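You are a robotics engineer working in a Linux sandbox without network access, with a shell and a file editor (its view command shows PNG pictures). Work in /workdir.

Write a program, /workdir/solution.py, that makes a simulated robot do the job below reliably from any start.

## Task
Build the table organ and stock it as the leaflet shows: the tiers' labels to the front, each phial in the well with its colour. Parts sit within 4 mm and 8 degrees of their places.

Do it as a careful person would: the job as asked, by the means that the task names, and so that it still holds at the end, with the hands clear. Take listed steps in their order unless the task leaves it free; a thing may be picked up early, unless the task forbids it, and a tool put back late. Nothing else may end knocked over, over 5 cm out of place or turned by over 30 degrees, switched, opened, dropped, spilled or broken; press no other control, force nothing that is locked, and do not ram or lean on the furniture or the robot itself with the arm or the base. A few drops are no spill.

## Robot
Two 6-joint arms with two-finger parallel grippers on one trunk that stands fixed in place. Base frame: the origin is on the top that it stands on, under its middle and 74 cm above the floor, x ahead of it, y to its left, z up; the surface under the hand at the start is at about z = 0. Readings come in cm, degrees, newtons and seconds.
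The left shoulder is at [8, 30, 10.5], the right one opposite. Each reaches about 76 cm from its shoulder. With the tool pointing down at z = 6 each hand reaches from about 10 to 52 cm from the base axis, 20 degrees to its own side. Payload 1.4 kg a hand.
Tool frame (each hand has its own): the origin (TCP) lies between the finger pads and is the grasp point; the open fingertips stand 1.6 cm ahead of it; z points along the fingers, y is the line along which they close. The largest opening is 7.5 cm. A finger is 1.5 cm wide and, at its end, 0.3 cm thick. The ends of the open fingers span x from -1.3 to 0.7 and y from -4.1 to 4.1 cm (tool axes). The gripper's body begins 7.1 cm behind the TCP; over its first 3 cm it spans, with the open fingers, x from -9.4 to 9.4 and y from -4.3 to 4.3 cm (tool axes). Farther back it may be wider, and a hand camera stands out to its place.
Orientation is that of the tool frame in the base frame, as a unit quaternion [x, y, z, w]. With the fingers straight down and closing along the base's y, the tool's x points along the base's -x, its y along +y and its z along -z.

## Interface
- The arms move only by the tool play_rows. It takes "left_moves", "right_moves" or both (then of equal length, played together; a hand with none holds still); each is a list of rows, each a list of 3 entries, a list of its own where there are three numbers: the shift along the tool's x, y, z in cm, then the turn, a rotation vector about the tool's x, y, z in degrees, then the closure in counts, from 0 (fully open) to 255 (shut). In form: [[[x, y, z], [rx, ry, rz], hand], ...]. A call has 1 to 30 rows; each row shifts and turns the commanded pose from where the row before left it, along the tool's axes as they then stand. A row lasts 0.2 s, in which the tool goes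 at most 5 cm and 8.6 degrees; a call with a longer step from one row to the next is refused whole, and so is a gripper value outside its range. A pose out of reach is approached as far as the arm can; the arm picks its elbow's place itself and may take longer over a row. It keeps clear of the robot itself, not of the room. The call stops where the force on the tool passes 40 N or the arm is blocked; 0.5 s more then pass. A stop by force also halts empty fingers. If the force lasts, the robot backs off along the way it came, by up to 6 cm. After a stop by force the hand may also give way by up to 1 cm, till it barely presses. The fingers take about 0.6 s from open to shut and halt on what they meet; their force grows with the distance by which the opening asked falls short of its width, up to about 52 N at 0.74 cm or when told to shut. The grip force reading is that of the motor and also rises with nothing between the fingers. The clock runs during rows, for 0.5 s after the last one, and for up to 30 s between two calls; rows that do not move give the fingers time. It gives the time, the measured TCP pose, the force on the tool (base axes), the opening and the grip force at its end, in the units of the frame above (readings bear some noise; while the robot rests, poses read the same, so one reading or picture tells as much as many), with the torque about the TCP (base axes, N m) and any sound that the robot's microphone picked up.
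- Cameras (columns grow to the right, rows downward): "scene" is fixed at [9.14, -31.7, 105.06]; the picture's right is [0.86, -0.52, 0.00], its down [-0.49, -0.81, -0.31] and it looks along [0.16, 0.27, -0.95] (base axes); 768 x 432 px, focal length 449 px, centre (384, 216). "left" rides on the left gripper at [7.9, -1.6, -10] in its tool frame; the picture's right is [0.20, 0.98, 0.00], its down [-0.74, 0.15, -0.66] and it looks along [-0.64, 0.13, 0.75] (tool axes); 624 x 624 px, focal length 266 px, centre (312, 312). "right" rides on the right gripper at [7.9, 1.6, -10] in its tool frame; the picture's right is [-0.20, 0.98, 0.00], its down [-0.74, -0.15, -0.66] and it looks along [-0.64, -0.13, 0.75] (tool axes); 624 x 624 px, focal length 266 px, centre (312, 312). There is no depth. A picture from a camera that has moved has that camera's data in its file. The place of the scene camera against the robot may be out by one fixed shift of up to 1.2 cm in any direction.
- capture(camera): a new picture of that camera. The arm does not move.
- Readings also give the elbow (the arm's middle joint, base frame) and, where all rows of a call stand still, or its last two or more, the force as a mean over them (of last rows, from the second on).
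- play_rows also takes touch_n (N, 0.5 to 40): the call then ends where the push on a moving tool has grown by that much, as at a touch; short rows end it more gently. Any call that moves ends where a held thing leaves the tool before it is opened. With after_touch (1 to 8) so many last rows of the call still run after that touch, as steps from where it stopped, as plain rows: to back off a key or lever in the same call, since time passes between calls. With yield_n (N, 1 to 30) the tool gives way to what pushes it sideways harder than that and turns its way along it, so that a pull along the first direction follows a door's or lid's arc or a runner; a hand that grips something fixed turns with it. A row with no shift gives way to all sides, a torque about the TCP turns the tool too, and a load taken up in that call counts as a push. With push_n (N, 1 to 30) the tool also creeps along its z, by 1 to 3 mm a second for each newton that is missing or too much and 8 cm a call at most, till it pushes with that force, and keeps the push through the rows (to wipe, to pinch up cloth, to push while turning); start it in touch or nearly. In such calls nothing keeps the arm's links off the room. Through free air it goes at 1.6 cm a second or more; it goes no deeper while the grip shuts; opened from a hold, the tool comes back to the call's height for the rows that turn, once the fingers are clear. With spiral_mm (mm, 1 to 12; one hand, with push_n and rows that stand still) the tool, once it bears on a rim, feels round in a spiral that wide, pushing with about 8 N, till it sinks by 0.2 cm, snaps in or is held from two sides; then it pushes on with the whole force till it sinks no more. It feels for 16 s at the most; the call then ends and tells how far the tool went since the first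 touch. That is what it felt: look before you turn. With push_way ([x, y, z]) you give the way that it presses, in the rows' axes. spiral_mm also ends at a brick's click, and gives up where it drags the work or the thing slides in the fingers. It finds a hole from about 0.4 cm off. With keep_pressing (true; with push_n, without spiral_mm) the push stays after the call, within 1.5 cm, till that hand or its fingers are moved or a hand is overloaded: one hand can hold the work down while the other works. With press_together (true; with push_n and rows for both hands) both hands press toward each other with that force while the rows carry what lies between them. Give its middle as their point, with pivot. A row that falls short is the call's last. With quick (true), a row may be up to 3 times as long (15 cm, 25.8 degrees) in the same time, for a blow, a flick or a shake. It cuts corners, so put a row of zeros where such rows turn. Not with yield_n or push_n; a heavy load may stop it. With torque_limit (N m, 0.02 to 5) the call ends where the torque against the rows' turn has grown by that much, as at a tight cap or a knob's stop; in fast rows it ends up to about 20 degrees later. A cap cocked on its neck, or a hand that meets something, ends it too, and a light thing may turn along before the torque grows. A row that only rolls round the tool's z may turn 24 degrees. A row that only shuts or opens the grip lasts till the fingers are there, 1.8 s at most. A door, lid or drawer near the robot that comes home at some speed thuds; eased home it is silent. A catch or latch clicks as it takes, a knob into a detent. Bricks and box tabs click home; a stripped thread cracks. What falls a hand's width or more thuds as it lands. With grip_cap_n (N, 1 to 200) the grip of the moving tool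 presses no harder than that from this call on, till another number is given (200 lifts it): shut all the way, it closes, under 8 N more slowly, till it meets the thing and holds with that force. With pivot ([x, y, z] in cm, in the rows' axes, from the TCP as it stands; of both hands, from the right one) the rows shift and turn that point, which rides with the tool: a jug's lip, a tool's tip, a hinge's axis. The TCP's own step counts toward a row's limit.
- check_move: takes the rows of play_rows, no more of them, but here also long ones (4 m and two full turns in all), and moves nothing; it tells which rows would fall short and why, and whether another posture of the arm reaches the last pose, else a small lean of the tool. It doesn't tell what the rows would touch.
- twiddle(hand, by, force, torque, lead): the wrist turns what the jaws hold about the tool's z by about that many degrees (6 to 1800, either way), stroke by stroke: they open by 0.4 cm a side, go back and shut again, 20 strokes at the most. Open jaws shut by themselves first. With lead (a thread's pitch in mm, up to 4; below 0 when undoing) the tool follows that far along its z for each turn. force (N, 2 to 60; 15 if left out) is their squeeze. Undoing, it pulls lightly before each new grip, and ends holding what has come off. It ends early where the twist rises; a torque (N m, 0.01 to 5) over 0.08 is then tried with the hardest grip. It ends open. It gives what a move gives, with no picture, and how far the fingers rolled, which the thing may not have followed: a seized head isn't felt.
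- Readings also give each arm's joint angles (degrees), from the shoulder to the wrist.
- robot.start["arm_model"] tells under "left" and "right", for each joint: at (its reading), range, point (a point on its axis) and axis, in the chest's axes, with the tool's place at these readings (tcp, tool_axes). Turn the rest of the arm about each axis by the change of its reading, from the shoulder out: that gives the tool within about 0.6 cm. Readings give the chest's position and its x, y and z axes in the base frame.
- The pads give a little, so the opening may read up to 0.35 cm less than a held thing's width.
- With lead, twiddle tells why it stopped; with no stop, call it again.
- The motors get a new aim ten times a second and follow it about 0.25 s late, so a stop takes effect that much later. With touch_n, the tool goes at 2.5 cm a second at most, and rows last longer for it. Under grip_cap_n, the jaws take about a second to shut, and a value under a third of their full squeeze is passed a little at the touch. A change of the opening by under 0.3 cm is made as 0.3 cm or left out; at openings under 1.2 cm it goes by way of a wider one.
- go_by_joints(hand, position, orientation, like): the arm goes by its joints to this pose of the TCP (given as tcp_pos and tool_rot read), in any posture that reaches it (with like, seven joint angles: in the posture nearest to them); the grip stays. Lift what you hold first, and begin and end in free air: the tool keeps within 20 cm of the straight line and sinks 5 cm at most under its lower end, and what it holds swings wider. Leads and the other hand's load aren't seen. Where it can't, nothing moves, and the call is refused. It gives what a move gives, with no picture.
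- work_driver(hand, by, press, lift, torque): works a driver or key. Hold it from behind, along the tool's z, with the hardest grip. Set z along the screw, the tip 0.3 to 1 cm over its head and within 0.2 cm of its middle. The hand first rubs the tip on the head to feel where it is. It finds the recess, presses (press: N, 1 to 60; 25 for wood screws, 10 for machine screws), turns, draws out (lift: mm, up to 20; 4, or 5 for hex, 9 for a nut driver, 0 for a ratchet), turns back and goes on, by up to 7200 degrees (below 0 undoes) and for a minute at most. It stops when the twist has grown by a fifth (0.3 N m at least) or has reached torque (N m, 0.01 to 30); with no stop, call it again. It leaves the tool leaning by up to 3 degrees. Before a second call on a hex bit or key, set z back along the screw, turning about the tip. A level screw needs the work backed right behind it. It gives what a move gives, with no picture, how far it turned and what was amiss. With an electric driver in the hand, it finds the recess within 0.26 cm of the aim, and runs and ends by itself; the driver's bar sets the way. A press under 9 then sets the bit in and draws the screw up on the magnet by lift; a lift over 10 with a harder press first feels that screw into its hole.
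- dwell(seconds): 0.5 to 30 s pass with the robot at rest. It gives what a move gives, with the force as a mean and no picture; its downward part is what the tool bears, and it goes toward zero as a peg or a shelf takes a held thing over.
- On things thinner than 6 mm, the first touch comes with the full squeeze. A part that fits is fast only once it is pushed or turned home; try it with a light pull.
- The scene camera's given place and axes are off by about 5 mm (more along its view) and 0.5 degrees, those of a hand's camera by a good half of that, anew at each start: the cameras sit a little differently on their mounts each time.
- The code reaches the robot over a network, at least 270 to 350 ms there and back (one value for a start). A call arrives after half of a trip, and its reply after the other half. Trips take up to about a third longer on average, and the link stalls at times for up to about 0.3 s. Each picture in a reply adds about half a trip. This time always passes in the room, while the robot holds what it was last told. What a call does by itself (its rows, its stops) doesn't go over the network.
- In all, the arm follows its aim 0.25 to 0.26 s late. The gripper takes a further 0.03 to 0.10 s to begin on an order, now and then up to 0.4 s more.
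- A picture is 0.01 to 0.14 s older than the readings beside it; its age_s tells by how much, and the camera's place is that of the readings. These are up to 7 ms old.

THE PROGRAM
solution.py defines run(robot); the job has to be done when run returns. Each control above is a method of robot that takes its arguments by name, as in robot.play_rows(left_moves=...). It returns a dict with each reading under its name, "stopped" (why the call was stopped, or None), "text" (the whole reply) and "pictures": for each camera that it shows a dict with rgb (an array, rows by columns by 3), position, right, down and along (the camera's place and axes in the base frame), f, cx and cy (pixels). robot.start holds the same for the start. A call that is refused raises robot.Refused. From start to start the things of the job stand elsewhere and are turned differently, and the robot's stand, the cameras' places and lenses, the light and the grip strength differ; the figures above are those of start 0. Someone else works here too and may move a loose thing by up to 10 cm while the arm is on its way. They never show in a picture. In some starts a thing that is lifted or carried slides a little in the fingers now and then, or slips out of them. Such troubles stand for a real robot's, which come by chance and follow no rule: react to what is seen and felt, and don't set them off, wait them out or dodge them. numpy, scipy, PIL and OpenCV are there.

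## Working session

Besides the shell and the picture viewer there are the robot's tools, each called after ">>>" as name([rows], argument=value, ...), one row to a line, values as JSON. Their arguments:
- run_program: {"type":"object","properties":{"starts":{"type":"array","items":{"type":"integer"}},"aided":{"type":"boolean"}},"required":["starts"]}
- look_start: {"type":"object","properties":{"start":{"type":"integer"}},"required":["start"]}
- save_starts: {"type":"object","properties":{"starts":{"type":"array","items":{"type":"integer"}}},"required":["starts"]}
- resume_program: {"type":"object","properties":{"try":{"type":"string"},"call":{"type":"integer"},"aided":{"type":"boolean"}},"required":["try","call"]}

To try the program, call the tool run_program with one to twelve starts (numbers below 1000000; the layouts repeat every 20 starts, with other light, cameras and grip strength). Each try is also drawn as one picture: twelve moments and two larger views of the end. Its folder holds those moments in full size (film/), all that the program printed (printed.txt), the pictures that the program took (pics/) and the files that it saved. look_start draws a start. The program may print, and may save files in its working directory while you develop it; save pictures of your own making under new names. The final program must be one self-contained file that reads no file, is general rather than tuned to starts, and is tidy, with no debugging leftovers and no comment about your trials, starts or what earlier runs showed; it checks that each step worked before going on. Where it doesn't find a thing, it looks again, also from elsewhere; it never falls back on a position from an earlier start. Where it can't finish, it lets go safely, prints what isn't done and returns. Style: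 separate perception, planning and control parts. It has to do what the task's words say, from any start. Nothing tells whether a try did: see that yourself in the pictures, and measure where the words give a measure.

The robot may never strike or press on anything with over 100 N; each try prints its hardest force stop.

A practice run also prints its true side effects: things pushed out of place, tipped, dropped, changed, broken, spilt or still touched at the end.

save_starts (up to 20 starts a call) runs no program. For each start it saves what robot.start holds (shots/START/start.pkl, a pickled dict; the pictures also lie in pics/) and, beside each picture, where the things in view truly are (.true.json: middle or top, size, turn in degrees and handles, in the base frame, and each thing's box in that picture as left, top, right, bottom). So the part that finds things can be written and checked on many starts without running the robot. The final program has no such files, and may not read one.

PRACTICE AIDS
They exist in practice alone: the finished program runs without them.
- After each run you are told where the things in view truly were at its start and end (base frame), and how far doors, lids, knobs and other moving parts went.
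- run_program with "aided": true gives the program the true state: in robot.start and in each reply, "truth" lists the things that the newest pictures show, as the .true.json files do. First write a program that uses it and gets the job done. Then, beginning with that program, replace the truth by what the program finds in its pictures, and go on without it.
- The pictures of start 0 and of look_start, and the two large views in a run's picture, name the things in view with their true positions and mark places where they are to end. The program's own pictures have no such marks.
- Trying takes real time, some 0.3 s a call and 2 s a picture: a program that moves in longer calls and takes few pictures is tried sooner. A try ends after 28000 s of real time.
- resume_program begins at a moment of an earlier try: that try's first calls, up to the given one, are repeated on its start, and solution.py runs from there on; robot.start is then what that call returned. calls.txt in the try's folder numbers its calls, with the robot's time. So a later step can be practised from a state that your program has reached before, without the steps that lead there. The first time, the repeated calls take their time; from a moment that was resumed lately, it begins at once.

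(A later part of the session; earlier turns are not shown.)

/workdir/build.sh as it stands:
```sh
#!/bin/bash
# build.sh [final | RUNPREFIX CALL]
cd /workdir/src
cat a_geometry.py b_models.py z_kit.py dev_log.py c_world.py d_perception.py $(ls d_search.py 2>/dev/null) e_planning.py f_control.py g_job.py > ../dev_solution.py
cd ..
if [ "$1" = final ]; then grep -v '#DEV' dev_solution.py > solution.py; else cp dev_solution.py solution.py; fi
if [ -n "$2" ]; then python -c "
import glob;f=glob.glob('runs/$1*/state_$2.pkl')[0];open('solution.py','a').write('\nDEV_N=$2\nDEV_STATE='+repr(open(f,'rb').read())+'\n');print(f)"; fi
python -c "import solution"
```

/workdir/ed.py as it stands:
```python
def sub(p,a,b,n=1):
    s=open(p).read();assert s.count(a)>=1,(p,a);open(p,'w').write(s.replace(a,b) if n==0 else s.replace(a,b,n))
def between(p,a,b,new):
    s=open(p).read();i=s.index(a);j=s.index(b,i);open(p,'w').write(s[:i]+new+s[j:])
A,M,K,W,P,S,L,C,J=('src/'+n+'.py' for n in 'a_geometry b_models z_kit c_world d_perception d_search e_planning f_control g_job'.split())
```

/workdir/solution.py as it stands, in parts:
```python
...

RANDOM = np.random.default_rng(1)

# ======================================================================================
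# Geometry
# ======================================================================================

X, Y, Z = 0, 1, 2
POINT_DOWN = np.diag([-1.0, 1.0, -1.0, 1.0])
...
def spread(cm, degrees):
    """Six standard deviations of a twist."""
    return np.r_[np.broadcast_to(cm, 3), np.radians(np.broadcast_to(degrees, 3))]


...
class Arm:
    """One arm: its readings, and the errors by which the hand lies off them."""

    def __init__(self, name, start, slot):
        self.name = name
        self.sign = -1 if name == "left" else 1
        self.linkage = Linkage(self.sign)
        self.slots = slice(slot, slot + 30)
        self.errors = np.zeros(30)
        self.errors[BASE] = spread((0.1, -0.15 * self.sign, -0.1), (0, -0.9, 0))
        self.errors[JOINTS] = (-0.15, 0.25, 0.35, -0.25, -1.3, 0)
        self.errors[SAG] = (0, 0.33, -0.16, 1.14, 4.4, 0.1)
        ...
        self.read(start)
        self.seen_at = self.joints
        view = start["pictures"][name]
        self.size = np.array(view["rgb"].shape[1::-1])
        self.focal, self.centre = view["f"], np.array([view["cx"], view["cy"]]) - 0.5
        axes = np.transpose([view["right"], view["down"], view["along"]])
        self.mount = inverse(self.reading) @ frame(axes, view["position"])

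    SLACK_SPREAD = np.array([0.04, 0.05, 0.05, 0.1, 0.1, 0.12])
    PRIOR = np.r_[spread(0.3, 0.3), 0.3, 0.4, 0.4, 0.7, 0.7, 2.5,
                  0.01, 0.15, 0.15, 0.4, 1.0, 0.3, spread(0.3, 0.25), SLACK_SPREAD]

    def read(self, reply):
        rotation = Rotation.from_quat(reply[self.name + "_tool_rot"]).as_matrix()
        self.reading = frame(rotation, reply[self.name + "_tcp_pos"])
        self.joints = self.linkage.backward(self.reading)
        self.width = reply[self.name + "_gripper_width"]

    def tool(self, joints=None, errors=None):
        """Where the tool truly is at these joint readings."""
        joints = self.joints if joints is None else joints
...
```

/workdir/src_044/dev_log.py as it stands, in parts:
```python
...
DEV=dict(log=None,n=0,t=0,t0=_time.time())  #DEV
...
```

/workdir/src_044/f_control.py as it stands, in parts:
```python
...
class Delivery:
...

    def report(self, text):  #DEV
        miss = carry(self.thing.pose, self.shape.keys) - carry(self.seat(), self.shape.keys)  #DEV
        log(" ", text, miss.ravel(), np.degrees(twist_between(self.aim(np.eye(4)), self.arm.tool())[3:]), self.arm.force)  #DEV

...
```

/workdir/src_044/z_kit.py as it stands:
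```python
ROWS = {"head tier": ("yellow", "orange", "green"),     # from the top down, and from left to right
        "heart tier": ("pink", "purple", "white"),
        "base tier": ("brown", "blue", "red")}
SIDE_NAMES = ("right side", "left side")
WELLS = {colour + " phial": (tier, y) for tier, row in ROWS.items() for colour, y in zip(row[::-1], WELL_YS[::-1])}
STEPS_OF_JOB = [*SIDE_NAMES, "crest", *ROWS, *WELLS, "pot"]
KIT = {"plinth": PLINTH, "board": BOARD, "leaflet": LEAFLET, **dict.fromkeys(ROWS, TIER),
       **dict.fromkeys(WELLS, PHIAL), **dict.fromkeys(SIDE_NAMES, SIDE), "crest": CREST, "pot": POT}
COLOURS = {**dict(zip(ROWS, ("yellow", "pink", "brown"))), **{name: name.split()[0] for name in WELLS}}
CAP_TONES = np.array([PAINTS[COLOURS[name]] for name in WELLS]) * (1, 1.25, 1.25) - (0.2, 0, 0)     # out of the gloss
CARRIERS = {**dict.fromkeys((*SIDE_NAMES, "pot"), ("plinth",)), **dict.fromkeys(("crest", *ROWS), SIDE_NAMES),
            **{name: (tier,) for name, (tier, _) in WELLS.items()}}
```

```bash
cd /workdir && python - <<'E'
from ed import *
import re
s=open(K).read()
head='''# ======================================================================================
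# What the leaflet shows
# ======================================================================================

'''
open(K,'w').write(head+s)
sub(M,'True])\n\n\nSTEP','True])\n\nSTEP')
s=open(P).read(); open(P,'w').write(s.rstrip('\n')+'\n\n')
s=open(C).read()
s=s.replace('[:, Z]\n\n    def report(self, text):  #DEV','[:, Z]\n  #DEV\n    def report(self, text):  #DEV'); open(C,'w').write(s)
s=open(W).read()
blk='''    SLACK_SPREAD = np.array([0.04, 0.05, 0.05, 0.1, 0.1, 0.12])
    PRIOR = np.r_[spread(0.3, 0.3), 0.3, 0.4, 0.4, 0.7, 0.7, 2.5,
                  0.01, 0.15, 0.15, 0.4, 1.0, 0.3, spread(0.3, 0.25), SLACK_SPREAD]

'''
assert blk in s
s=s.replace(blk,'')
d='''    """One arm: its readings, and the errors by which the hand lies off them."""

'''
s=s.replace(d,d+blk); open(W,'w').write(s)
E
./build.sh final; diff final_045.py solution.py; awk 'length>120{print FNR": "length}' solution.py; python - <<'E'
import re
s=open('/workdir/solution.py').read()
print([s[:m.start()].count('\n') for m in re.finditer(r'\n\n\n\n|\n\n\n    ',s)])
E
cp solution.py final_045.py; md5sum solution.py
```

```text
115d114
< 
583a583,586
> # ======================================================================================
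> # What the leaflet shows
> # ======================================================================================
> 
611a615,618
>     SLACK_SPREAD = np.array([0.04, 0.05, 0.05, 0.1, 0.1, 0.12])
>     PRIOR = np.r_[spread(0.3, 0.3), 0.3, 0.4, 0.4, 0.7, 0.7, 2.5,
>                   0.01, 0.15, 0.15, 0.4, 1.0, 0.3, spread(0.3, 0.25), SLACK_SPREAD]
> 
630,633d636
<     SLACK_SPREAD = np.array([0.04, 0.05, 0.05, 0.1, 0.1, 0.12])
<     PRIOR = np.r_[spread(0.3, 0.3), 0.3, 0.4, 0.4, 0.7, 0.7, 2.5,
<                   0.01, 0.15, 0.15, 0.4, 1.0, 0.3, spread(0.3, 0.25), SLACK_SPREAD]
< 
1257,1258d1259
< 
< 
2347d2347
< 
[]
e66b3db8481a1ec7fb0920b69caa6b53  solution.py
```

```bash
cd /workdir && grep -n -B4 "^# Perception: finding things" solution.py; python - <<'E'
import re
s=open('/workdir/solution.py').read().split('\n')
for i,l in enumerate(s):
    if l.startswith('# =====') and s[i+1].startswith('# ') and not s[i+1].startswith('# ===') : print(i+1,s[i+1],'blank before:',sum(1 for k in (1,2,3) if all(not s[i-j] for j in range(1,k+1))))
E
```

```text
1257-            self.assume(rows[:3], twist[:3], np.full(3, 0.06))
1258-        picture.camera = arm.camera()
1259-
1260-# ======================================================================================
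1261:# Perception: finding things
20 # Geometry blank before: 1
107 # Models of the kit and of the robot blank before: 2
583 # What the leaflet shows blank before: 2
601 # Perception: what is believed about the arms and the things blank before: 2
1260 # Perception: finding things blank before: 1
1518 # Planning blank before: 2
1974 # Control blank before: 2
2462 # The job blank before: 2
```

```bash
cd /workdir && echo >> src/d_perception.py && python - <<'E'
from ed import *
sub(A,'default_rng(1)\n\n#','default_rng(1)\n\n\n#')
E
./build.sh final && python - <<'E'
import ast
print(ast.dump(ast.parse(open('solution.py').read()))==ast.dump(ast.parse(open('final_045.py').read())))
E
cp solution.py final_045.py; md5sum solution.py; grep -c DEV solution.py
```

```text
True
c00644d26a6917d2ad3f96843c1506e7  solution.py
0
```

>>> run_program(starts=[168,169,170,171,172,173,174,175,176,177,178,179])

```text
start 168: the program ran to its end; ended at 1042 s after 604 calls; force stops 0; side effects: none; picture: runs/045_start168/film.png
truly, at the start (base frame, cm): stepped organ side middle [34.5, 5.5, 8.7], turned -90.0 degrees; stepped organ side middle [34.5, 10.0, 8.7], turned -90.0 degrees; organ crest board middle [34.5, -23.5, 3.4], turned 0.0 degrees; base note tier middle [34.5, -37.3, 2.1], turned -180.0 degrees; brown capped phial middle [31.2, 22.0, 4.2], turned -90.0 degrees; blue capped phial middle [37.1, 29.2, 4.2], turned 96.0 degrees; red capped phial middle [25.0, 16.0, 4.2], turned -90.0 degrees; heart note tier middle [38.1, -47.8, 2.1], turned 6.0 degrees; pink capped phial middle [37.4, 16.0, 4.2], turned -90.0 degrees; purple capped phial middle [25.0, 28.0, 4.2], turned -90.0 degrees; white capped phial middle [31.2, 16.0, 4.2], turned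 -90.0 degrees; head note tier middle [34.5, -29.5, 2.1], turned -180.0 degrees; yellow capped phial middle [37.4, 22.0, 4.2], turned -90.0 degrees; orange capped phial middle [25.0, 22.0, 4.2], turned -90.0 degrees; green capped phial middle [31.2, 28.0, 4.2], turned -90.0 degrees; china blotter pot middle [53.3, 19.3, 1.4], turned -91.0 degrees
truly, at the end (base frame, cm): stepped organ side middle [35.5, -17.8, 10.3], turned -90.0 degrees; stepped organ side middle [35.5, -0.2, 10.3], turned -90.0 degrees; organ crest board middle [43.0, -9.0, 17.5], turned 90.0 degrees; base note tier middle [29.3, -9.1, 6.1], turned -90.0 degrees; brown capped phial middle [29.3, -4.0, 8.7], turned -94.0 degrees; blue capped phial middle [29.4, -9.1, 8.7], turned 77.0 degrees; red capped phial middle [29.4, -14.0, 8.7], turned -130.0 degrees; heart note tier middle [34.4, -9.0, 8.7], turned -90.0 degrees; pink capped phial middle [34.4, -4.1, 11.3], turned -88.0 degrees; purple capped phial middle [34.4, -9.1, 11.3], turned -132.0 degrees; white capped phial middle [34.5, -14.0, 11.3], turned -108.0 degrees; head note tier middle [39.4, -9.1, 11.3], turned -90.0 degrees; yellow capped phial middle [39.4, -4.1, 13.9], turned -91.0 degrees; orange capped phial middle [39.4, -9.0, 13.9], turned -160.0 degrees; green capped phial middle [39.4, -14.1, 13.9], turned -141.0 degrees; china blotter pot middle [24.2, -9.1, 5.9], turned -66.0 degrees
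The organ is built and stocked.

start 169: the program ran to its end; ended at 925 s after 550 calls; force stops 0; side effects: none; picture: runs/045_start169/film.png
truly, at the start (base frame, cm): stepped organ side middle [34.5, 5.5, 8.7], turned -90.0 degrees; stepped organ side middle [34.5, 10.0, 8.7], turned -90.0 degrees; organ crest board middle [34.5, -23.5, 3.4], turned 0.0 degrees; base note tier middle [34.5, -37.3, 2.1], turned -180.0 degrees; brown capped phial middle [31.2, 22.0, 4.2], turned -90.0 degrees; blue capped phial middle [37.4, 28.0, 4.2], turned -90.0 degrees; red capped phial middle [26.3, 17.3, 4.2], turned 149.0 degrees; heart note tier middle [34.5, -45.1, 2.1], turned -180.0 degrees; pink capped phial middle [37.4, 16.0, 4.2], turned -90.0 degrees; purple capped phial middle [25.0, 28.0, 4.2], turned -90.0 degrees; white capped phial middle [31.2, 16.0, 4.2], turned -90.0 degrees; head note tier middle [34.5, -29.5, 2.1], turned -180.0 degrees; yellow capped phial middle [37.4, 22.0, 4.2], turned -90.0 degrees; orange capped phial middle [25.9, 22.6, 4.2], turned -40.0 degrees; green capped phial middle [30.2, 29.3, 4.2], turned 21.0 degrees; china blotter pot middle [46.4, 21.1, 4.3], turned -180.0 degrees
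truly, at the end (base frame, cm): stepped organ side middle [35.5, -17.8, 10.3], turned -90.0 degrees; stepped organ side middle [35.5, -0.2, 10.3], turned -90.0 degrees; organ crest board middle [42.9, -8.9, 17.5], turned 90.0 degrees; base note tier middle [29.3, -9.1, 6.1], turned -90.0 degrees; brown capped phial middle [29.4, -4.1, 8.7], turned -95.0 degrees; blue capped phial middle [29.4, -9.1, 8.7], turned -105.0 degrees; red capped phial middle [29.4, -14.0, 8.7], turned 106.0 degrees; heart note tier middle [34.4, -9.0, 8.7], turned -90.0 degrees; pink capped phial middle [34.4, -4.0, 11.3], turned -86.0 degrees; purple capped phial middle [34.5, -9.0, 11.3], turned -129.0 degrees; white capped phial middle [34.5, -14.0, 11.3], turned -162.0 degrees; head note tier middle [39.4, -9.0, 11.3], turned -90.0 degrees; yellow capped phial middle [39.3, -4.0, 13.9], turned -87.0 degrees; orange capped phial middle [39.5, -9.0, 13.9], turned -125.0 degrees; green capped phial middle [39.4, -14.0, 13.9], turned -24.0 degrees; china blotter pot middle [24.3, -9.0, 5.9], turned -180.0 degrees
The organ is built and stocked.

start 170: the program did not end by itself; ended at 64 s after 21 calls; force stops 0; side effects: none; picture: runs/045_start170/film.png
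truly, at the start (base frame, cm): stepped organ side middle [34.5, 5.5, 8.7], turned -90.0 degrees; stepped organ side middle [34.5, 10.0, 8.7], turned -90.0 degrees; organ crest board middle [34.5, -23.5, 3.4], turned 0.0 degrees; base note tier middle [34.5, -37.3, 2.1], turned -180.0 degrees; brown capped phial middle [31.2, 22.0, 4.2], turned -90.0 degrees; blue capped phial middle [37.4, 28.0, 4.2], turned -90.0 degrees; red capped phial middle [25.7, 17.3, 4.2], turned 90.0 degrees; heart note tier middle [34.5, -45.1, 2.1], turned -180.0 degrees; pink capped phial middle [35.9, 16.0, 4.2], turned -159.0 degrees; purple capped phial middle [25.0, 28.0, 4.2], turned -90.0 degrees; white capped phial middle [31.2, 16.0, 4.2], turned -90.0 degrees; head note tier middle [34.5, -29.5, 2.1], turned -180.0 degrees; yellow capped phial middle [37.4, 22.0, 4.2], turned -90.0 degrees; orange capped phial middle [25.0, 22.0, 4.2], turned -90.0 degrees; green capped phial middle [32.7, 28.2, 4.2], turned -99.0 degrees; china blotter pot middle [42.7, 17.3, 4.3], turned -169.0 degrees
truly, at the end (base frame, cm): stepped organ side middle [34.5, 5.5, 8.7], turned -90.0 degrees; stepped organ side middle [34.5, 10.0, 8.7], turned -90.0 degrees; organ crest board middle [34.5, -23.5, 3.4], turned 0.0 degrees; base note tier middle [34.5, -37.3, 2.1], turned -180.0 degrees; brown capped phial middle [31.2, 22.0, 4.2], turned -90.0 degrees; blue capped phial middle [37.4, 28.0, 4.2], turned -90.0 degrees; red capped phial middle [25.7, 17.3, 4.2], turned 90.0 degrees; heart note tier middle [34.5, -45.1, 2.1], turned -180.0 degrees; pink capped phial middle [35.9, 16.0, 4.2], turned -159.0 degrees; purple capped phial middle [25.0, 28.0, 4.2], turned -90.0 degrees; white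 capped phial middle [31.2, 16.0, 4.2], turned -90.0 degrees; head note tier middle [34.5, -29.5, 2.1], turned -180.0 degrees; yellow capped phial middle [37.4, 22.0, 4.2], turned -90.0 degrees; orange capped phial middle [25.0, 22.0, 4.2], turned -90.0 degrees; green capped phial middle [32.7, 28.2, 4.2], turned -99.0 degrees; china blotter pot middle [42.7, 17.3, 4.3], turned -169.0 degrees

start 171: the program ran to its end; ended at 1228 s after 723 calls; force stops 0; side effects: none; picture: runs/045_start171/film.png
truly, at the start (base frame, cm): stepped organ side middle [34.5, 5.5, 8.7], turned -90.0 degrees; stepped organ side middle [34.5, 10.0, 8.7], turned -90.0 degrees; organ crest board middle [47.3, -3.8, 3.4], turned 89.0 degrees; base note tier middle [34.5, -37.3, 2.1], turned -180.0 degrees; brown capped phial middle [30.9, 20.9, 4.2], turned -10.0 degrees; blue capped phial middle [37.4, 28.0, 4.2], turned -90.0 degrees; red capped phial middle [25.0, 16.0, 4.2], turned -90.0 degrees; heart note tier middle [38.8, -47.9, 2.1], turned 179.0 degrees; pink capped phial middle [37.4, 16.0, 4.2], turned -90.0 degrees; purple capped phial middle [25.0, 28.0, 4.2], turned -90.0 degrees; white capped phial middle [32.3, 14.8, 4.2], turned -67.0 degrees; head note tier middle [34.5, -29.5, 2.1], turned -180.0 degrees; yellow capped phial middle [37.4, 22.0, 4.2], turned -90.0 degrees; orange capped phial middle [23.8, 22.7, 4.2], turned -169.0 degrees; green capped phial middle [31.2, 28.0, 4.2], turned -90.0 degrees; china blotter pot middle [53.4, 16.5, 1.4], turned -89.0 degrees
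truly, at the end (base frame, cm): stepped organ side middle [35.5, -17.9, 10.3], turned -90.0 degrees; stepped organ side middle [35.5, -0.2, 10.3], turned -90.0 degrees; organ crest board middle [42.9, -9.0, 17.5], turned 90.0 degrees; base note tier middle [29.4, -9.1, 6.1], turned -90.0 degrees; brown capped phial middle [29.5, -4.2, 8.7], turned -1.0 degrees; blue capped phial middle [29.5, -9.2, 8.7], turned -103.0 degrees; red capped phial middle [29.5, -14.1, 8.7], turned -141.0 degrees; heart note tier middle [34.3, -9.0, 8.7], turned -90.0 degrees; pink capped phial middle [34.4, -4.0, 11.3], turned -81.0 degrees; purple capped phial middle [34.4, -9.1, 11.3], turned -59.0 degrees; white capped phial middle [34.4, -14.0, 11.3], turned -101.0 degrees; head note tier middle [39.4, -9.1, 11.3], turned -90.0 degrees; yellow capped phial middle [39.4, -4.1, 13.9], turned -88.0 degrees; orange capped phial middle [39.4, -9.0, 13.9], turned 117.0 degrees; green capped phial middle [39.4, -14.1, 13.9], turned -133.0 degrees; china blotter pot middle [24.3, -9.0, 5.9], turned -141.0 degrees
The organ is built and stocked.

start 172: the program ran to its end; ended at 905 s after 525 calls; force stops 0; side effects: none; picture: runs/045_start172/film.png
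truly, at the start (base frame, cm): stepped organ side middle [34.5, 5.5, 8.7], turned -90.0 degrees; stepped organ side middle [34.5, 10.0, 8.7], turned -90.0 degrees; organ crest board middle [34.5, -23.5, 3.4], turned 0.0 degrees; base note tier middle [34.5, -37.3, 2.1], turned -180.0 degrees; brown capped phial middle [31.2, 22.0, 4.2], turned -90.0 degrees; blue capped phial middle [37.4, 28.0, 4.2], turned -90.0 degrees; red capped phial middle [25.0, 16.0, 4.2], turned -90.0 degrees; heart note tier middle [34.5, -45.1, 2.1], turned -180.0 degrees; pink capped phial middle [37.4, 16.0, 4.2], turned -90.0 degrees; purple capped phial middle [25.0, 28.0, 4.2], turned -90.0 degrees; white capped phial middle [30.3, 17.6, 4.2], turned 61.0 degrees; head note tier middle [34.5, -29.5, 2.1], turned -180.0 degrees; yellow capped phial middle [36.7, 22.9, 4.2], turned -31.0 degrees; orange capped phial middle [25.0, 22.0, 4.2], turned -90.0 degrees; green capped phial middle [31.2, 28.0, 4.2], turned -90.0 degrees; china blotter pot middle [43.2, 19.7, 4.3], turned 7.0 degrees
truly, at the end (base frame, cm): stepped organ side middle [35.5, -17.8, 10.3], turned -90.0 degrees; stepped organ side middle [35.5, -0.2, 10.3], turned -90.0 degrees; organ crest board middle [42.9, -9.1, 17.5], turned 90.0 degrees; base note tier middle [29.3, -9.1, 6.1], turned -89.0 degrees; brown capped phial middle [29.3, -4.1, 8.7], turned -88.0 degrees; blue capped phial middle [29.3, -9.1, 8.7], turned -107.0 degrees; red capped phial middle [29.4, -14.1, 8.7], turned -141.0 degrees; heart note tier middle [34.4, -9.1, 8.7], turned -90.0 degrees; pink capped phial middle [34.3, -4.2, 11.3], turned -80.0 degrees; purple capped phial middle [34.4, -9.1, 11.3], turned -128.0 degrees; white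 capped phial middle [34.4, -14.0, 11.3], turned 35.0 degrees; head note tier middle [39.4, -9.1, 11.3], turned -90.0 degrees; yellow capped phial middle [39.3, -4.1, 13.9], turned -36.0 degrees; orange capped phial middle [39.4, -9.1, 13.9], turned -163.0 degrees; green capped phial middle [39.4, -14.1, 13.9], turned -139.0 degrees; china blotter pot middle [24.3, -9.1, 5.9], turned 6.0 degrees
The organ is built and stocked.

start 173: the program ran to its end; ended at 960 s after 524 calls; force stops 0; side effects: none; picture: runs/045_start173/film.png
truly, at the start (base frame, cm): stepped organ side middle [34.5, 5.5, 8.7], turned -90.0 degrees; stepped organ side middle [34.5, 10.0, 8.7], turned -90.0 degrees; organ crest board middle [34.5, -23.5, 3.4], turned 0.0 degrees; base note tier middle [34.5, -37.3, 2.1], turned -180.0 degrees; brown capped phial middle [31.2, 22.0, 4.2], turned -90.0 degrees; blue capped phial middle [37.4, 28.0, 4.2], turned -90.0 degrees; red capped phial middle [25.0, 16.0, 4.2], turned -90.0 degrees; heart note tier middle [34.5, -45.1, 2.1], turned -180.0 degrees; pink capped phial middle [37.4, 16.0, 4.2], turned -90.0 degrees; purple capped phial middle [25.0, 28.0, 4.2], turned -90.0 degrees; white capped phial middle [31.2, 16.0, 4.2], turned -90.0 degrees; head note tier middle [34.5, -29.5, 2.1], turned -180.0 degrees; yellow capped phial middle [37.4, 22.0, 4.2], turned -90.0 degrees; orange capped phial middle [24.4, 23.1, 4.2], turned 44.0 degrees; green capped phial middle [31.2, 28.0, 4.2], turned -90.0 degrees; china blotter pot middle [45.0, 17.5, 4.3], turned 153.0 degrees
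truly, at the end (base frame, cm): stepped organ side middle [35.5, -17.8, 10.3], turned -90.0 degrees; stepped organ side middle [35.5, -0.2, 10.3], turned -90.0 degrees; organ crest board middle [42.9, -8.8, 17.5], turned 90.0 degrees; base note tier middle [29.4, -9.0, 6.1], turned -90.0 degrees; brown capped phial middle [29.4, -4.0, 8.7], turned -90.0 degrees; blue capped phial middle [29.4, -9.0, 8.7], turned -111.0 degrees; red capped phial middle [29.4, -14.0, 8.7], turned -131.0 degrees; heart note tier middle [34.3, -9.1, 8.7], turned -90.0 degrees; pink capped phial middle [34.2, -4.1, 11.3], turned -86.0 degrees; purple capped phial middle [34.3, -9.1, 11.3], turned -130.0 degrees; white capped phial middle [34.4, -14.1, 11.3], turned -146.0 degrees; head note tier middle [39.3, -9.1, 11.3], turned -90.0 degrees; yellow capped phial middle [39.3, -4.1, 13.9], turned -93.0 degrees; orange capped phial middle [39.4, -9.1, 13.9], turned -27.0 degrees; green capped phial middle [39.2, -14.1, 13.9], turned -139.0 degrees; china blotter pot middle [24.3, -9.1, 5.9], turned 162.0 degrees
The organ is built and stocked.

start 174: the program ran to its end; ended at 970 s after 568 calls; force stops 0; side effects: none; picture: runs/045_start174/film.png
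truly, at the start (base frame, cm): stepped organ side middle [34.5, 0.5, 8.7], turned -90.0 degrees; stepped organ side middle [34.5, 5.0, 8.7], turned -90.0 degrees; organ crest board middle [34.5, -28.5, 3.4], turned 0.0 degrees; base note tier middle [34.5, -42.3, 2.1], turned -180.0 degrees; brown capped phial middle [31.2, 17.0, 4.2], turned -90.0 degrees; blue capped phial middle [37.4, 23.0, 4.2], turned -90.0 degrees; red capped phial middle [25.0, 11.0, 4.2], turned -90.0 degrees; heart note tier middle [39.3, -51.6, 2.1], turned 13.0 degrees; pink capped phial middle [37.4, 11.0, 4.2], turned -90.0 degrees; purple capped phial middle [24.6, 21.1, 4.2], turned -7.0 degrees; white capped phial middle [31.2, 11.0, 4.2], turned -90.0 degrees; head note tier middle [34.5, -34.5, 2.1], turned -180.0 degrees; yellow capped phial middle [37.4, 17.0, 4.2], turned -90.0 degrees; orange capped phial middle [25.0, 17.0, 4.2], turned -90.0 degrees; green capped phial middle [31.2, 23.0, 4.2], turned -90.0 degrees; china blotter pot middle [47.1, 17.8, 4.3], turned 158.0 degrees
truly, at the end (base frame, cm): stepped organ side middle [35.5, -22.8, 10.3], turned -90.0 degrees; stepped organ side middle [35.5, -5.2, 10.3], turned -90.0 degrees; organ crest board middle [42.9, -13.9, 17.5], turned 90.0 degrees; base note tier middle [29.3, -14.0, 6.1], turned -90.0 degrees; brown capped phial middle [29.3, -9.1, 8.7], turned -81.0 degrees; blue capped phial middle [29.3, -14.1, 8.7], turned -93.0 degrees; red capped phial middle [29.4, -19.0, 8.7], turned -135.0 degrees; heart note tier middle [34.3, -14.0, 8.7], turned -90.0 degrees; pink capped phial middle [34.2, -9.1, 11.3], turned -78.0 degrees; purple capped phial middle [34.4, -13.9, 11.3], turned -67.0 degrees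; white capped phial middle [34.4, -19.1, 11.3], turned -146.0 degrees; head note tier middle [39.3, -14.0, 11.3], turned -90.0 degrees; yellow capped phial middle [39.3, -9.1, 13.9], turned -108.0 degrees; orange capped phial middle [39.4, -14.0, 13.9], turned -172.0 degrees; green capped phial middle [39.3, -19.1, 13.9], turned -77.0 degrees; china blotter pot middle [24.3, -14.0, 5.9], turned 166.0 degrees
The organ is built and stocked.

start 175: the program ran to its end; ended at 1066 s after 611 calls; force stops 0; side effects: none; picture: runs/045_start175/film.png
truly, at the start (base frame, cm): stepped organ side middle [34.5, 5.5, 8.7], turned -90.0 degrees; stepped organ side middle [34.5, 10.0, 8.7], turned -90.0 degrees; organ crest board middle [34.5, -23.5, 3.4], turned 0.0 degrees; base note tier middle [34.5, -37.3, 2.1], turned -180.0 degrees; brown capped phial middle [31.2, 22.0, 4.2], turned -90.0 degrees; blue capped phial middle [37.8, 29.0, 4.2], turned 174.0 degrees; red capped phial middle [26.0, 15.1, 4.2], turned 103.0 degrees; heart note tier middle [34.5, -45.1, 2.1], turned -180.0 degrees; pink capped phial middle [37.4, 16.0, 4.2], turned -90.0 degrees; purple capped phial middle [26.7, 28.9, 4.2], turned -132.0 degrees; white capped phial middle [31.2, 16.0, 4.2], turned -90.0 degrees; head note tier middle [34.5, -29.5, 2.1], turned -180.0 degrees; yellow capped phial middle [37.4, 22.0, 4.2], turned -90.0 degrees; orange capped phial middle [26.0, 23.7, 4.2], turned 170.0 degrees; green capped phial middle [31.2, 28.0, 4.2], turned -90.0 degrees; china blotter pot middle [51.7, 22.8, 1.4], turned 81.0 degrees
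truly, at the end (base frame, cm): stepped organ side middle [35.6, -17.8, 10.3], turned -90.0 degrees; stepped organ side middle [35.5, -0.2, 10.3], turned -90.0 degrees; organ crest board middle [43.0, -8.9, 17.5], turned 90.0 degrees; base note tier middle [29.4, -9.0, 6.1], turned -90.0 degrees; brown capped phial middle [29.4, -4.1, 8.7], turned -92.0 degrees; blue capped phial middle [29.4, -9.0, 8.7], turned 161.0 degrees; red capped phial middle [29.5, -14.0, 8.7], turned 59.0 degrees; heart note tier middle [34.4, -9.0, 8.7], turned -90.0 degrees; pink capped phial middle [34.3, -4.1, 11.3], turned -82.0 degrees; purple capped phial middle [34.4, -9.1, 11.3], turned -114.0 degrees; white capped phial middle [34.5, -14.1, 11.3], turned -104.0 degrees; head note tier middle [39.4, -9.0, 11.3], turned -90.0 degrees; yellow capped phial middle [39.4, -4.0, 13.9], turned -78.0 degrees; orange capped phial middle [39.5, -8.9, 13.9], turned 116.0 degrees; green capped phial middle [39.5, -14.1, 13.9], turned -123.0 degrees; china blotter pot middle [24.3, -9.0, 5.9], turned 108.0 degrees
The organ is built and stocked.

start 176: the program ran to its end; ended at 1119 s after 613 calls; force stops 0; side effects: none; picture: runs/045_start176/film.png
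truly, at the start (base frame, cm): stepped organ side middle [34.5, 5.5, 8.7], turned -90.0 degrees; stepped organ side middle [34.5, 10.0, 8.7], turned -90.0 degrees; organ crest board middle [34.5, -23.5, 3.4], turned 0.0 degrees; base note tier middle [34.5, -37.3, 2.1], turned -180.0 degrees; brown capped phial middle [31.2, 22.0, 4.2], turned -90.0 degrees; blue capped phial middle [37.4, 28.0, 4.2], turned -90.0 degrees; red capped phial middle [26.4, 16.9, 4.2], turned -61.0 degrees; heart note tier middle [34.5, -45.1, 2.1], turned -180.0 degrees; pink capped phial middle [37.4, 16.0, 4.2], turned -90.0 degrees; purple capped phial middle [26.2, 26.7, 4.2], turned -106.0 degrees; white capped phial middle [31.2, 16.0, 4.2], turned -90.0 degrees; head note tier middle [34.5, -29.5, 2.1], turned -180.0 degrees; yellow capped phial middle [37.4, 22.0, 4.2], turned -90.0 degrees; orange capped phial middle [25.0, 22.0, 4.2], turned -90.0 degrees; green capped phial middle [31.2, 28.0, 4.2], turned -90.0 degrees; china blotter pot middle [52.3, 17.4, 1.4], turned -90.0 degrees
truly, at the end (base frame, cm): stepped organ side middle [35.5, -17.8, 10.3], turned -90.0 degrees; stepped organ side middle [35.5, -0.2, 10.3], turned -90.0 degrees; organ crest board middle [43.0, -8.8, 17.5], turned 90.0 degrees; base note tier middle [29.4, -9.1, 6.1], turned -90.0 degrees; brown capped phial middle [29.4, -4.1, 8.7], turned -95.0 degrees; blue capped phial middle [29.4, -9.1, 8.7], turned -110.0 degrees; red capped phial middle [29.4, -14.0, 8.7], turned -109.0 degrees; heart note tier middle [34.4, -9.0, 8.7], turned -90.0 degrees; pink capped phial middle [34.4, -4.0, 11.3], turned -87.0 degrees; purple capped phial middle [34.4, -9.1, 11.3], turned -146.0 degrees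; white capped phial middle [34.4, -14.1, 11.3], turned -151.0 degrees; head note tier middle [39.4, -9.0, 11.3], turned -90.0 degrees; yellow capped phial middle [39.4, -4.0, 13.9], turned -90.0 degrees; orange capped phial middle [39.4, -9.0, 13.9], turned 179.0 degrees; green capped phial middle [39.3, -14.1, 13.9], turned -142.0 degrees; china blotter pot middle [24.3, -9.0, 5.9], turned -164.0 degrees
The organ is built and stocked.

start 177: the program ran to its end; ended at 1062 s after 589 calls; force stops 0; side effects: none; picture: runs/045_start177/film.png
truly, at the start (base frame, cm): stepped organ side middle [34.5, 15.5, 8.7], turned -90.0 degrees; stepped organ side middle [34.5, 20.0, 8.7], turned -90.0 degrees; organ crest board middle [34.5, -13.5, 3.4], turned 0.0 degrees; base note tier middle [34.5, -27.3, 2.1], turned -180.0 degrees; brown capped phial middle [31.2, 32.0, 4.2], turned -90.0 degrees; blue capped phial middle [38.8, 40.0, 4.2], turned -98.0 degrees; red capped phial middle [25.0, 26.0, 4.2], turned -90.0 degrees; heart note tier middle [34.5, -35.1, 2.1], turned -180.0 degrees; pink capped phial middle [39.4, 25.4, 4.2], turned 42.0 degrees; purple capped phial middle [25.0, 38.0, 4.2], turned -90.0 degrees; white capped phial middle [31.2, 26.0, 4.2], turned -90.0 degrees; head note tier middle [34.5, -19.5, 2.1], turned -180.0 degrees; yellow capped phial middle [37.4, 32.0, 4.2], turned -90.0 degrees; orange capped phial middle [26.6, 32.1, 4.2], turned 127.0 degrees; green capped phial middle [31.2, 38.0, 4.2], turned -90.0 degrees; china blotter pot middle [42.0, 35.0, 4.3], turned -134.0 degrees
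truly, at the end (base frame, cm): stepped organ side middle [35.5, -7.8, 10.3], turned -90.0 degrees; stepped organ side middle [35.5, 9.8, 10.3], turned -90.0 degrees; organ crest board middle [42.9, 1.0, 17.5], turned 90.0 degrees; base note tier middle [29.4, 0.9, 6.1], turned -90.0 degrees; brown capped phial middle [29.4, 5.9, 8.7], turned -125.0 degrees; blue capped phial middle [29.4, 1.0, 8.7], turned -142.0 degrees; red capped phial middle [29.4, -4.0, 8.7], turned -110.0 degrees; heart note tier middle [34.3, 1.0, 8.7], turned -90.0 degrees; pink capped phial middle [34.3, 6.0, 11.3], turned 17.0 degrees; purple capped phial middle [34.3, 0.9, 11.3], turned -160.0 degrees; white capped phial middle [34.4, -4.0, 11.3], turned -108.0 degrees; head note tier middle [39.4, 0.9, 11.3], turned -90.0 degrees; yellow capped phial middle [39.4, 5.9, 13.9], turned -92.0 degrees; orange capped phial middle [39.4, 0.9, 13.9], turned 84.0 degrees; green capped phial middle [39.4, -4.1, 13.9], turned -121.0 degrees; china blotter pot middle [24.3, 1.0, 5.9], turned -141.0 degrees
The organ is built and stocked.

start 178: the program ran to its end; ended at 963 s after 526 calls; force stops 0; side effects: none; picture: runs/045_start178/film.png
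truly, at the start (base frame, cm): stepped organ side middle [34.5, 5.5, 8.7], turned -90.0 degrees; stepped organ side middle [34.5, 10.0, 8.7], turned -90.0 degrees; organ crest board middle [34.5, -23.5, 3.4], turned 0.0 degrees; base note tier middle [34.5, -37.3, 2.1], turned -180.0 degrees; brown capped phial middle [31.2, 22.0, 4.2], turned -90.0 degrees; blue capped phial middle [37.4, 28.0, 4.2], turned -90.0 degrees; red capped phial middle [25.0, 16.0, 4.2], turned -90.0 degrees; heart note tier middle [34.5, -45.1, 2.1], turned -180.0 degrees; pink capped phial middle [37.4, 16.0, 4.2], turned -90.0 degrees; purple capped phial middle [24.9, 28.9, 4.2], turned 9.0 degrees; white capped phial middle [31.2, 16.0, 4.2], turned -90.0 degrees; head note tier middle [34.5, -29.5, 2.1], turned -180.0 degrees; yellow capped phial middle [37.4, 22.0, 4.2], turned -90.0 degrees; green capped phial middle [31.2, 28.0, 4.2], turned -90.0 degrees; china blotter pot middle [47.0, 22.0, 4.3], turned -23.0 degrees; table organ plinth middle [33.5, -9.0, 2.6], turned -90.0 degrees
truly, at the end (base frame, cm): stepped organ side middle [35.5, -17.8, 10.3], turned -90.0 degrees; stepped organ side middle [35.5, -0.2, 10.3], turned -90.0 degrees; organ crest board middle [42.9, -8.9, 17.5], turned 90.0 degrees; base note tier middle [29.3, -9.1, 6.1], turned -90.0 degrees; brown capped phial middle [29.4, -4.2, 8.7], turned -97.0 degrees; blue capped phial middle [29.4, -9.2, 8.7], turned -98.0 degrees; red capped phial middle [29.4, -14.1, 8.7], turned -136.0 degrees; heart note tier middle [34.3, -9.1, 8.7], turned -90.0 degrees; pink capped phial middle [34.3, -4.1, 11.3], turned -84.0 degrees; purple capped phial middle [34.4, -9.1, 11.3], turned 38.0 degrees; white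 capped phial middle [34.3, -14.1, 11.3], turned -149.0 degrees; head note tier middle [39.4, -9.0, 11.3], turned -90.0 degrees; yellow capped phial middle [39.4, -4.1, 13.9], turned -88.0 degrees; orange capped phial middle [39.5, -9.0, 13.9], turned -11.0 degrees; green capped phial middle [39.5, -14.0, 13.9], turned -129.0 degrees; china blotter pot middle [24.3, -9.0, 5.9], turned -24.0 degrees
The organ is built and stocked.

start 179: the program ran to its end; ended at 1031 s after 595 calls; force stops 0; side effects: none; picture: runs/045_start179/film.png
truly, at the start (base frame, cm): stepped organ side middle [29.5, 0.5, 8.7], turned -90.0 degrees; stepped organ side middle [29.5, 5.0, 8.7], turned -90.0 degrees; organ crest board middle [29.5, -28.5, 3.4], turned 0.0 degrees; base note tier middle [29.5, -42.3, 2.1], turned -180.0 degrees; brown capped phial middle [26.2, 17.0, 4.2], turned -90.0 degrees; blue capped phial middle [32.4, 23.0, 4.2], turned -90.0 degrees; red capped phial middle [20.0, 11.0, 4.2], turned -90.0 degrees; heart note tier middle [29.5, -50.1, 2.1], turned -180.0 degrees; pink capped phial middle [32.4, 11.0, 4.2], turned -90.0 degrees; purple capped phial middle [20.0, 23.0, 4.2], turned -90.0 degrees; white capped phial middle [27.5, 10.2, 4.2], turned 24.0 degrees; head note tier middle [29.5, -34.5, 2.1], turned -180.0 degrees; yellow capped phial middle [30.7, 16.7, 4.2], turned -98.0 degrees; orange capped phial middle [20.0, 17.0, 4.2], turned -90.0 degrees; green capped phial middle [27.5, 22.2, 4.2], turned -157.0 degrees; china blotter pot middle [47.3, 19.1, 1.4], turned -92.0 degrees
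truly, at the end (base frame, cm): stepped organ side middle [30.6, -22.8, 10.3], turned -90.0 degrees; stepped organ side middle [30.6, -5.2, 10.3], turned -90.0 degrees; organ crest board middle [37.9, -14.0, 17.5], turned 90.0 degrees; base note tier middle [24.4, -14.0, 6.1], turned -90.0 degrees; brown capped phial middle [24.4, -9.1, 8.7], turned -86.0 degrees; blue capped phial middle [24.4, -14.1, 8.7], turned -91.0 degrees; red capped phial middle [24.5, -19.0, 8.7], turned -143.0 degrees; heart note tier middle [29.4, -14.0, 8.7], turned -90.0 degrees; pink capped phial middle [29.5, -9.1, 11.3], turned -78.0 degrees; purple capped phial middle [29.5, -13.9, 11.3], turned -169.0 degrees; white capped phial middle [29.5, -18.9, 11.3], turned 0.0 degrees; head note tier middle [34.4, -14.0, 11.3], turned -90.0 degrees; yellow capped phial middle [34.5, -9.1, 13.9], turned -99.0 degrees; orange capped phial middle [34.5, -14.1, 13.9], turned -151.0 degrees; green capped phial middle [34.5, -19.1, 13.9], turned -120.0 degrees; china blotter pot middle [19.3, -14.0, 5.9], turned -172.0 degrees
The organ is built and stocked.
```

```bash
cd /workdir; md5sum solution.py final_045.py; ls -la runs/045_start170 runs/045_start170/pics; echo ---; cat runs/045_start170/printed.txt; echo ---; cut -c1-220 runs/045_start170/calls.txt; echo ---; for d in runs/045_start1*; do echo $d $(stat -c %y $d/calls.txt); done; free -m; ps aux --sort=-rss | head -8 | cut -c1-200
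```

```text
c00644d26a6917d2ad3f96843c1506e7  solution.py
c00644d26a6917d2ad3f96843c1506e7  final_045.py
runs/045_start170:
total 1436
drwxr-xr-x   4 agent agent    4096 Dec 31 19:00 .
drwxr-xr-x 130 agent agent    4096 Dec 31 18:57 ..
-rw-r--r--   1 agent agent     390 Jan  1  1970 calls.txt
drwxr-xr-x   2 agent agent    4096 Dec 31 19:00 film
-rw-r--r--   1 agent agent 1314012 Jan  1  1970 film.png
drwxr-xr-x   2 agent agent    4096 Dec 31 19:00 pics
-rw-r--r--   1 agent agent       0 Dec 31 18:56 printed.txt
-rw-r--r--   1 agent agent  132107 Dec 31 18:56 solution.py

runs/045_start170/pics:
total 6448
drwxr-xr-x 2 agent agent   4096 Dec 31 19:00 .
drwxr-xr-x 4 agent agent   4096 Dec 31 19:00 ..
-rw-r--r-- 1 agent agent    195 Jan  1  1970 000_left.json
-rw-r--r-- 1 agent agent 558255 Jan  1  1970 000_left.png
-rw-r--r-- 1 agent agent    197 Jan  1  1970 000_right.json
-rw-r--r-- 1 agent agent 575453 Jan  1  1970 000_right.png
-rw-r--r-- 1 agent agent    196 Jan  1  1970 000_scene.json
-rw-r--r-- 1 agent agent 495808 Jan  1  1970 000_scene.png
-rw-r--r-- 1 agent agent    194 Jan  1  1970 006_right.json
-rw-r--r-- 1 agent agent 624158 Jan  1  1970 006_right.png
-rw-r--r-- 1 agent agent    194 Jan  1  1970 009_right.json
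-rw-r--r-- 1 agent agent 608107 Jan  1  1970 009_right.png
-rw-r--r-- 1 agent agent    193 Jan  1  1970 011_right.json
-rw-r--r-- 1 agent agent 593418 Jan  1  1970 011_right.png
-rw-r--r-- 1 agent agent    196 Jan  1  1970 014_right.json
-rw-r--r-- 1 agent agent 599272 Jan  1  1970 014_right.png
-rw-r--r-- 1 agent agent    194 Jan  1  1970 018_left.json
-rw-r--r-- 1 agent agent 631444 Jan  1  1970 018_left.png
-rw-r--r-- 1 agent agent    195 Jan  1  1970 020_left.json
-rw-r--r-- 1 agent agent 629510 Jan  1  1970 020_left.png
-rw-r--r-- 1 agent agent    194 Jan  1  1970 023_left.json
-rw-r--r-- 1 agent agent 612985 Jan  1  1970 023_left.png
-rw-r--r-- 1 agent agent    196 Jan  1  1970 025_left.json
-rw-r--r-- 1 agent agent 594709 Jan  1  1970 025_left.png
---
---
1 1.7 s play_rows
2 3.8 s play_rows
3 6.0 s play_rows
4 8.9 s play_rows
5 9.2 s capture
6 16.1 s play_rows
7 16.4 s capture
8 20.1 s play_rows
9 20.5 s capture
10 23.1 s play_rows
11 23.4 s capture
12 25.6 s play_rows
13 50.5 s play_rows
14 51.0 s capture
15 54.3 s play_rows
16 54.6 s capture
17 58.6 s play_rows
18 58.9 s capture
19 61.7 s play_rows
20 62.0 s capture
21 64.0 s play_rows
---
runs/045_start168 1970-01-01 00:00:00.000000000 +0000
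runs/045_start169 1970-01-01 00:00:00.000000000 +0000
runs/045_start170 1970-01-01 00:00:00.000000000 +0000
runs/045_start171 1970-01-01 00:00:00.000000000 +0000
runs/045_start172 1970-01-01 00:00:00.000000000 +0000
runs/045_start173 1970-01-01 00:00:00.000000000 +0000
runs/045_start174 1970-01-01 00:00:00.000000000 +0000
runs/045_start175 1970-01-01 00:00:00.000000000 +0000
runs/045_start176 1970-01-01 00:00:00.000000000 +0000
runs/045_start177 1970-01-01 00:00:00.000000000 +0000
runs/045_start178 1970-01-01 00:00:00.000000000 +0000
runs/045_start179 1970-01-01 00:00:00.000000000 +0000
               total        used        free      shared  buff/cache   available
Mem:            3984         307        3743          13         115        3677
Swap:              0           0           0
USER       PID %CPU %MEM    VSZ   RSS TTY      STAT START   TIME COMMAND
root         1  0.3  0.3  68540 15424 ?        S<Ll Dec30   5:25 /process_api --firecracker-init --addr 0.0.0.0:2024 --max-ws-buffer-size 32768 --block-local-connections --log-vsock-port 5002 --contro
agent    17930  0.0  0.1   7112  4236 ?        R    20:00   0:00 ps aux --sort=-rss
agent    17909  0.0  0.0   6224  3448 ?        S    20:00   0:00 bash /dev/fd/3
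agent      448  0.0  0.0   6224  3384 ?        Ss   Dec30   0:01 bash /dev/fd/3
agent    17932  0.0  0.0   7696  3320 ?        S    20:00   0:00 cut -c1-200
agent    17931  0.0  0.0   7696  3236 ?        S    20:00   0:00 head -8
```

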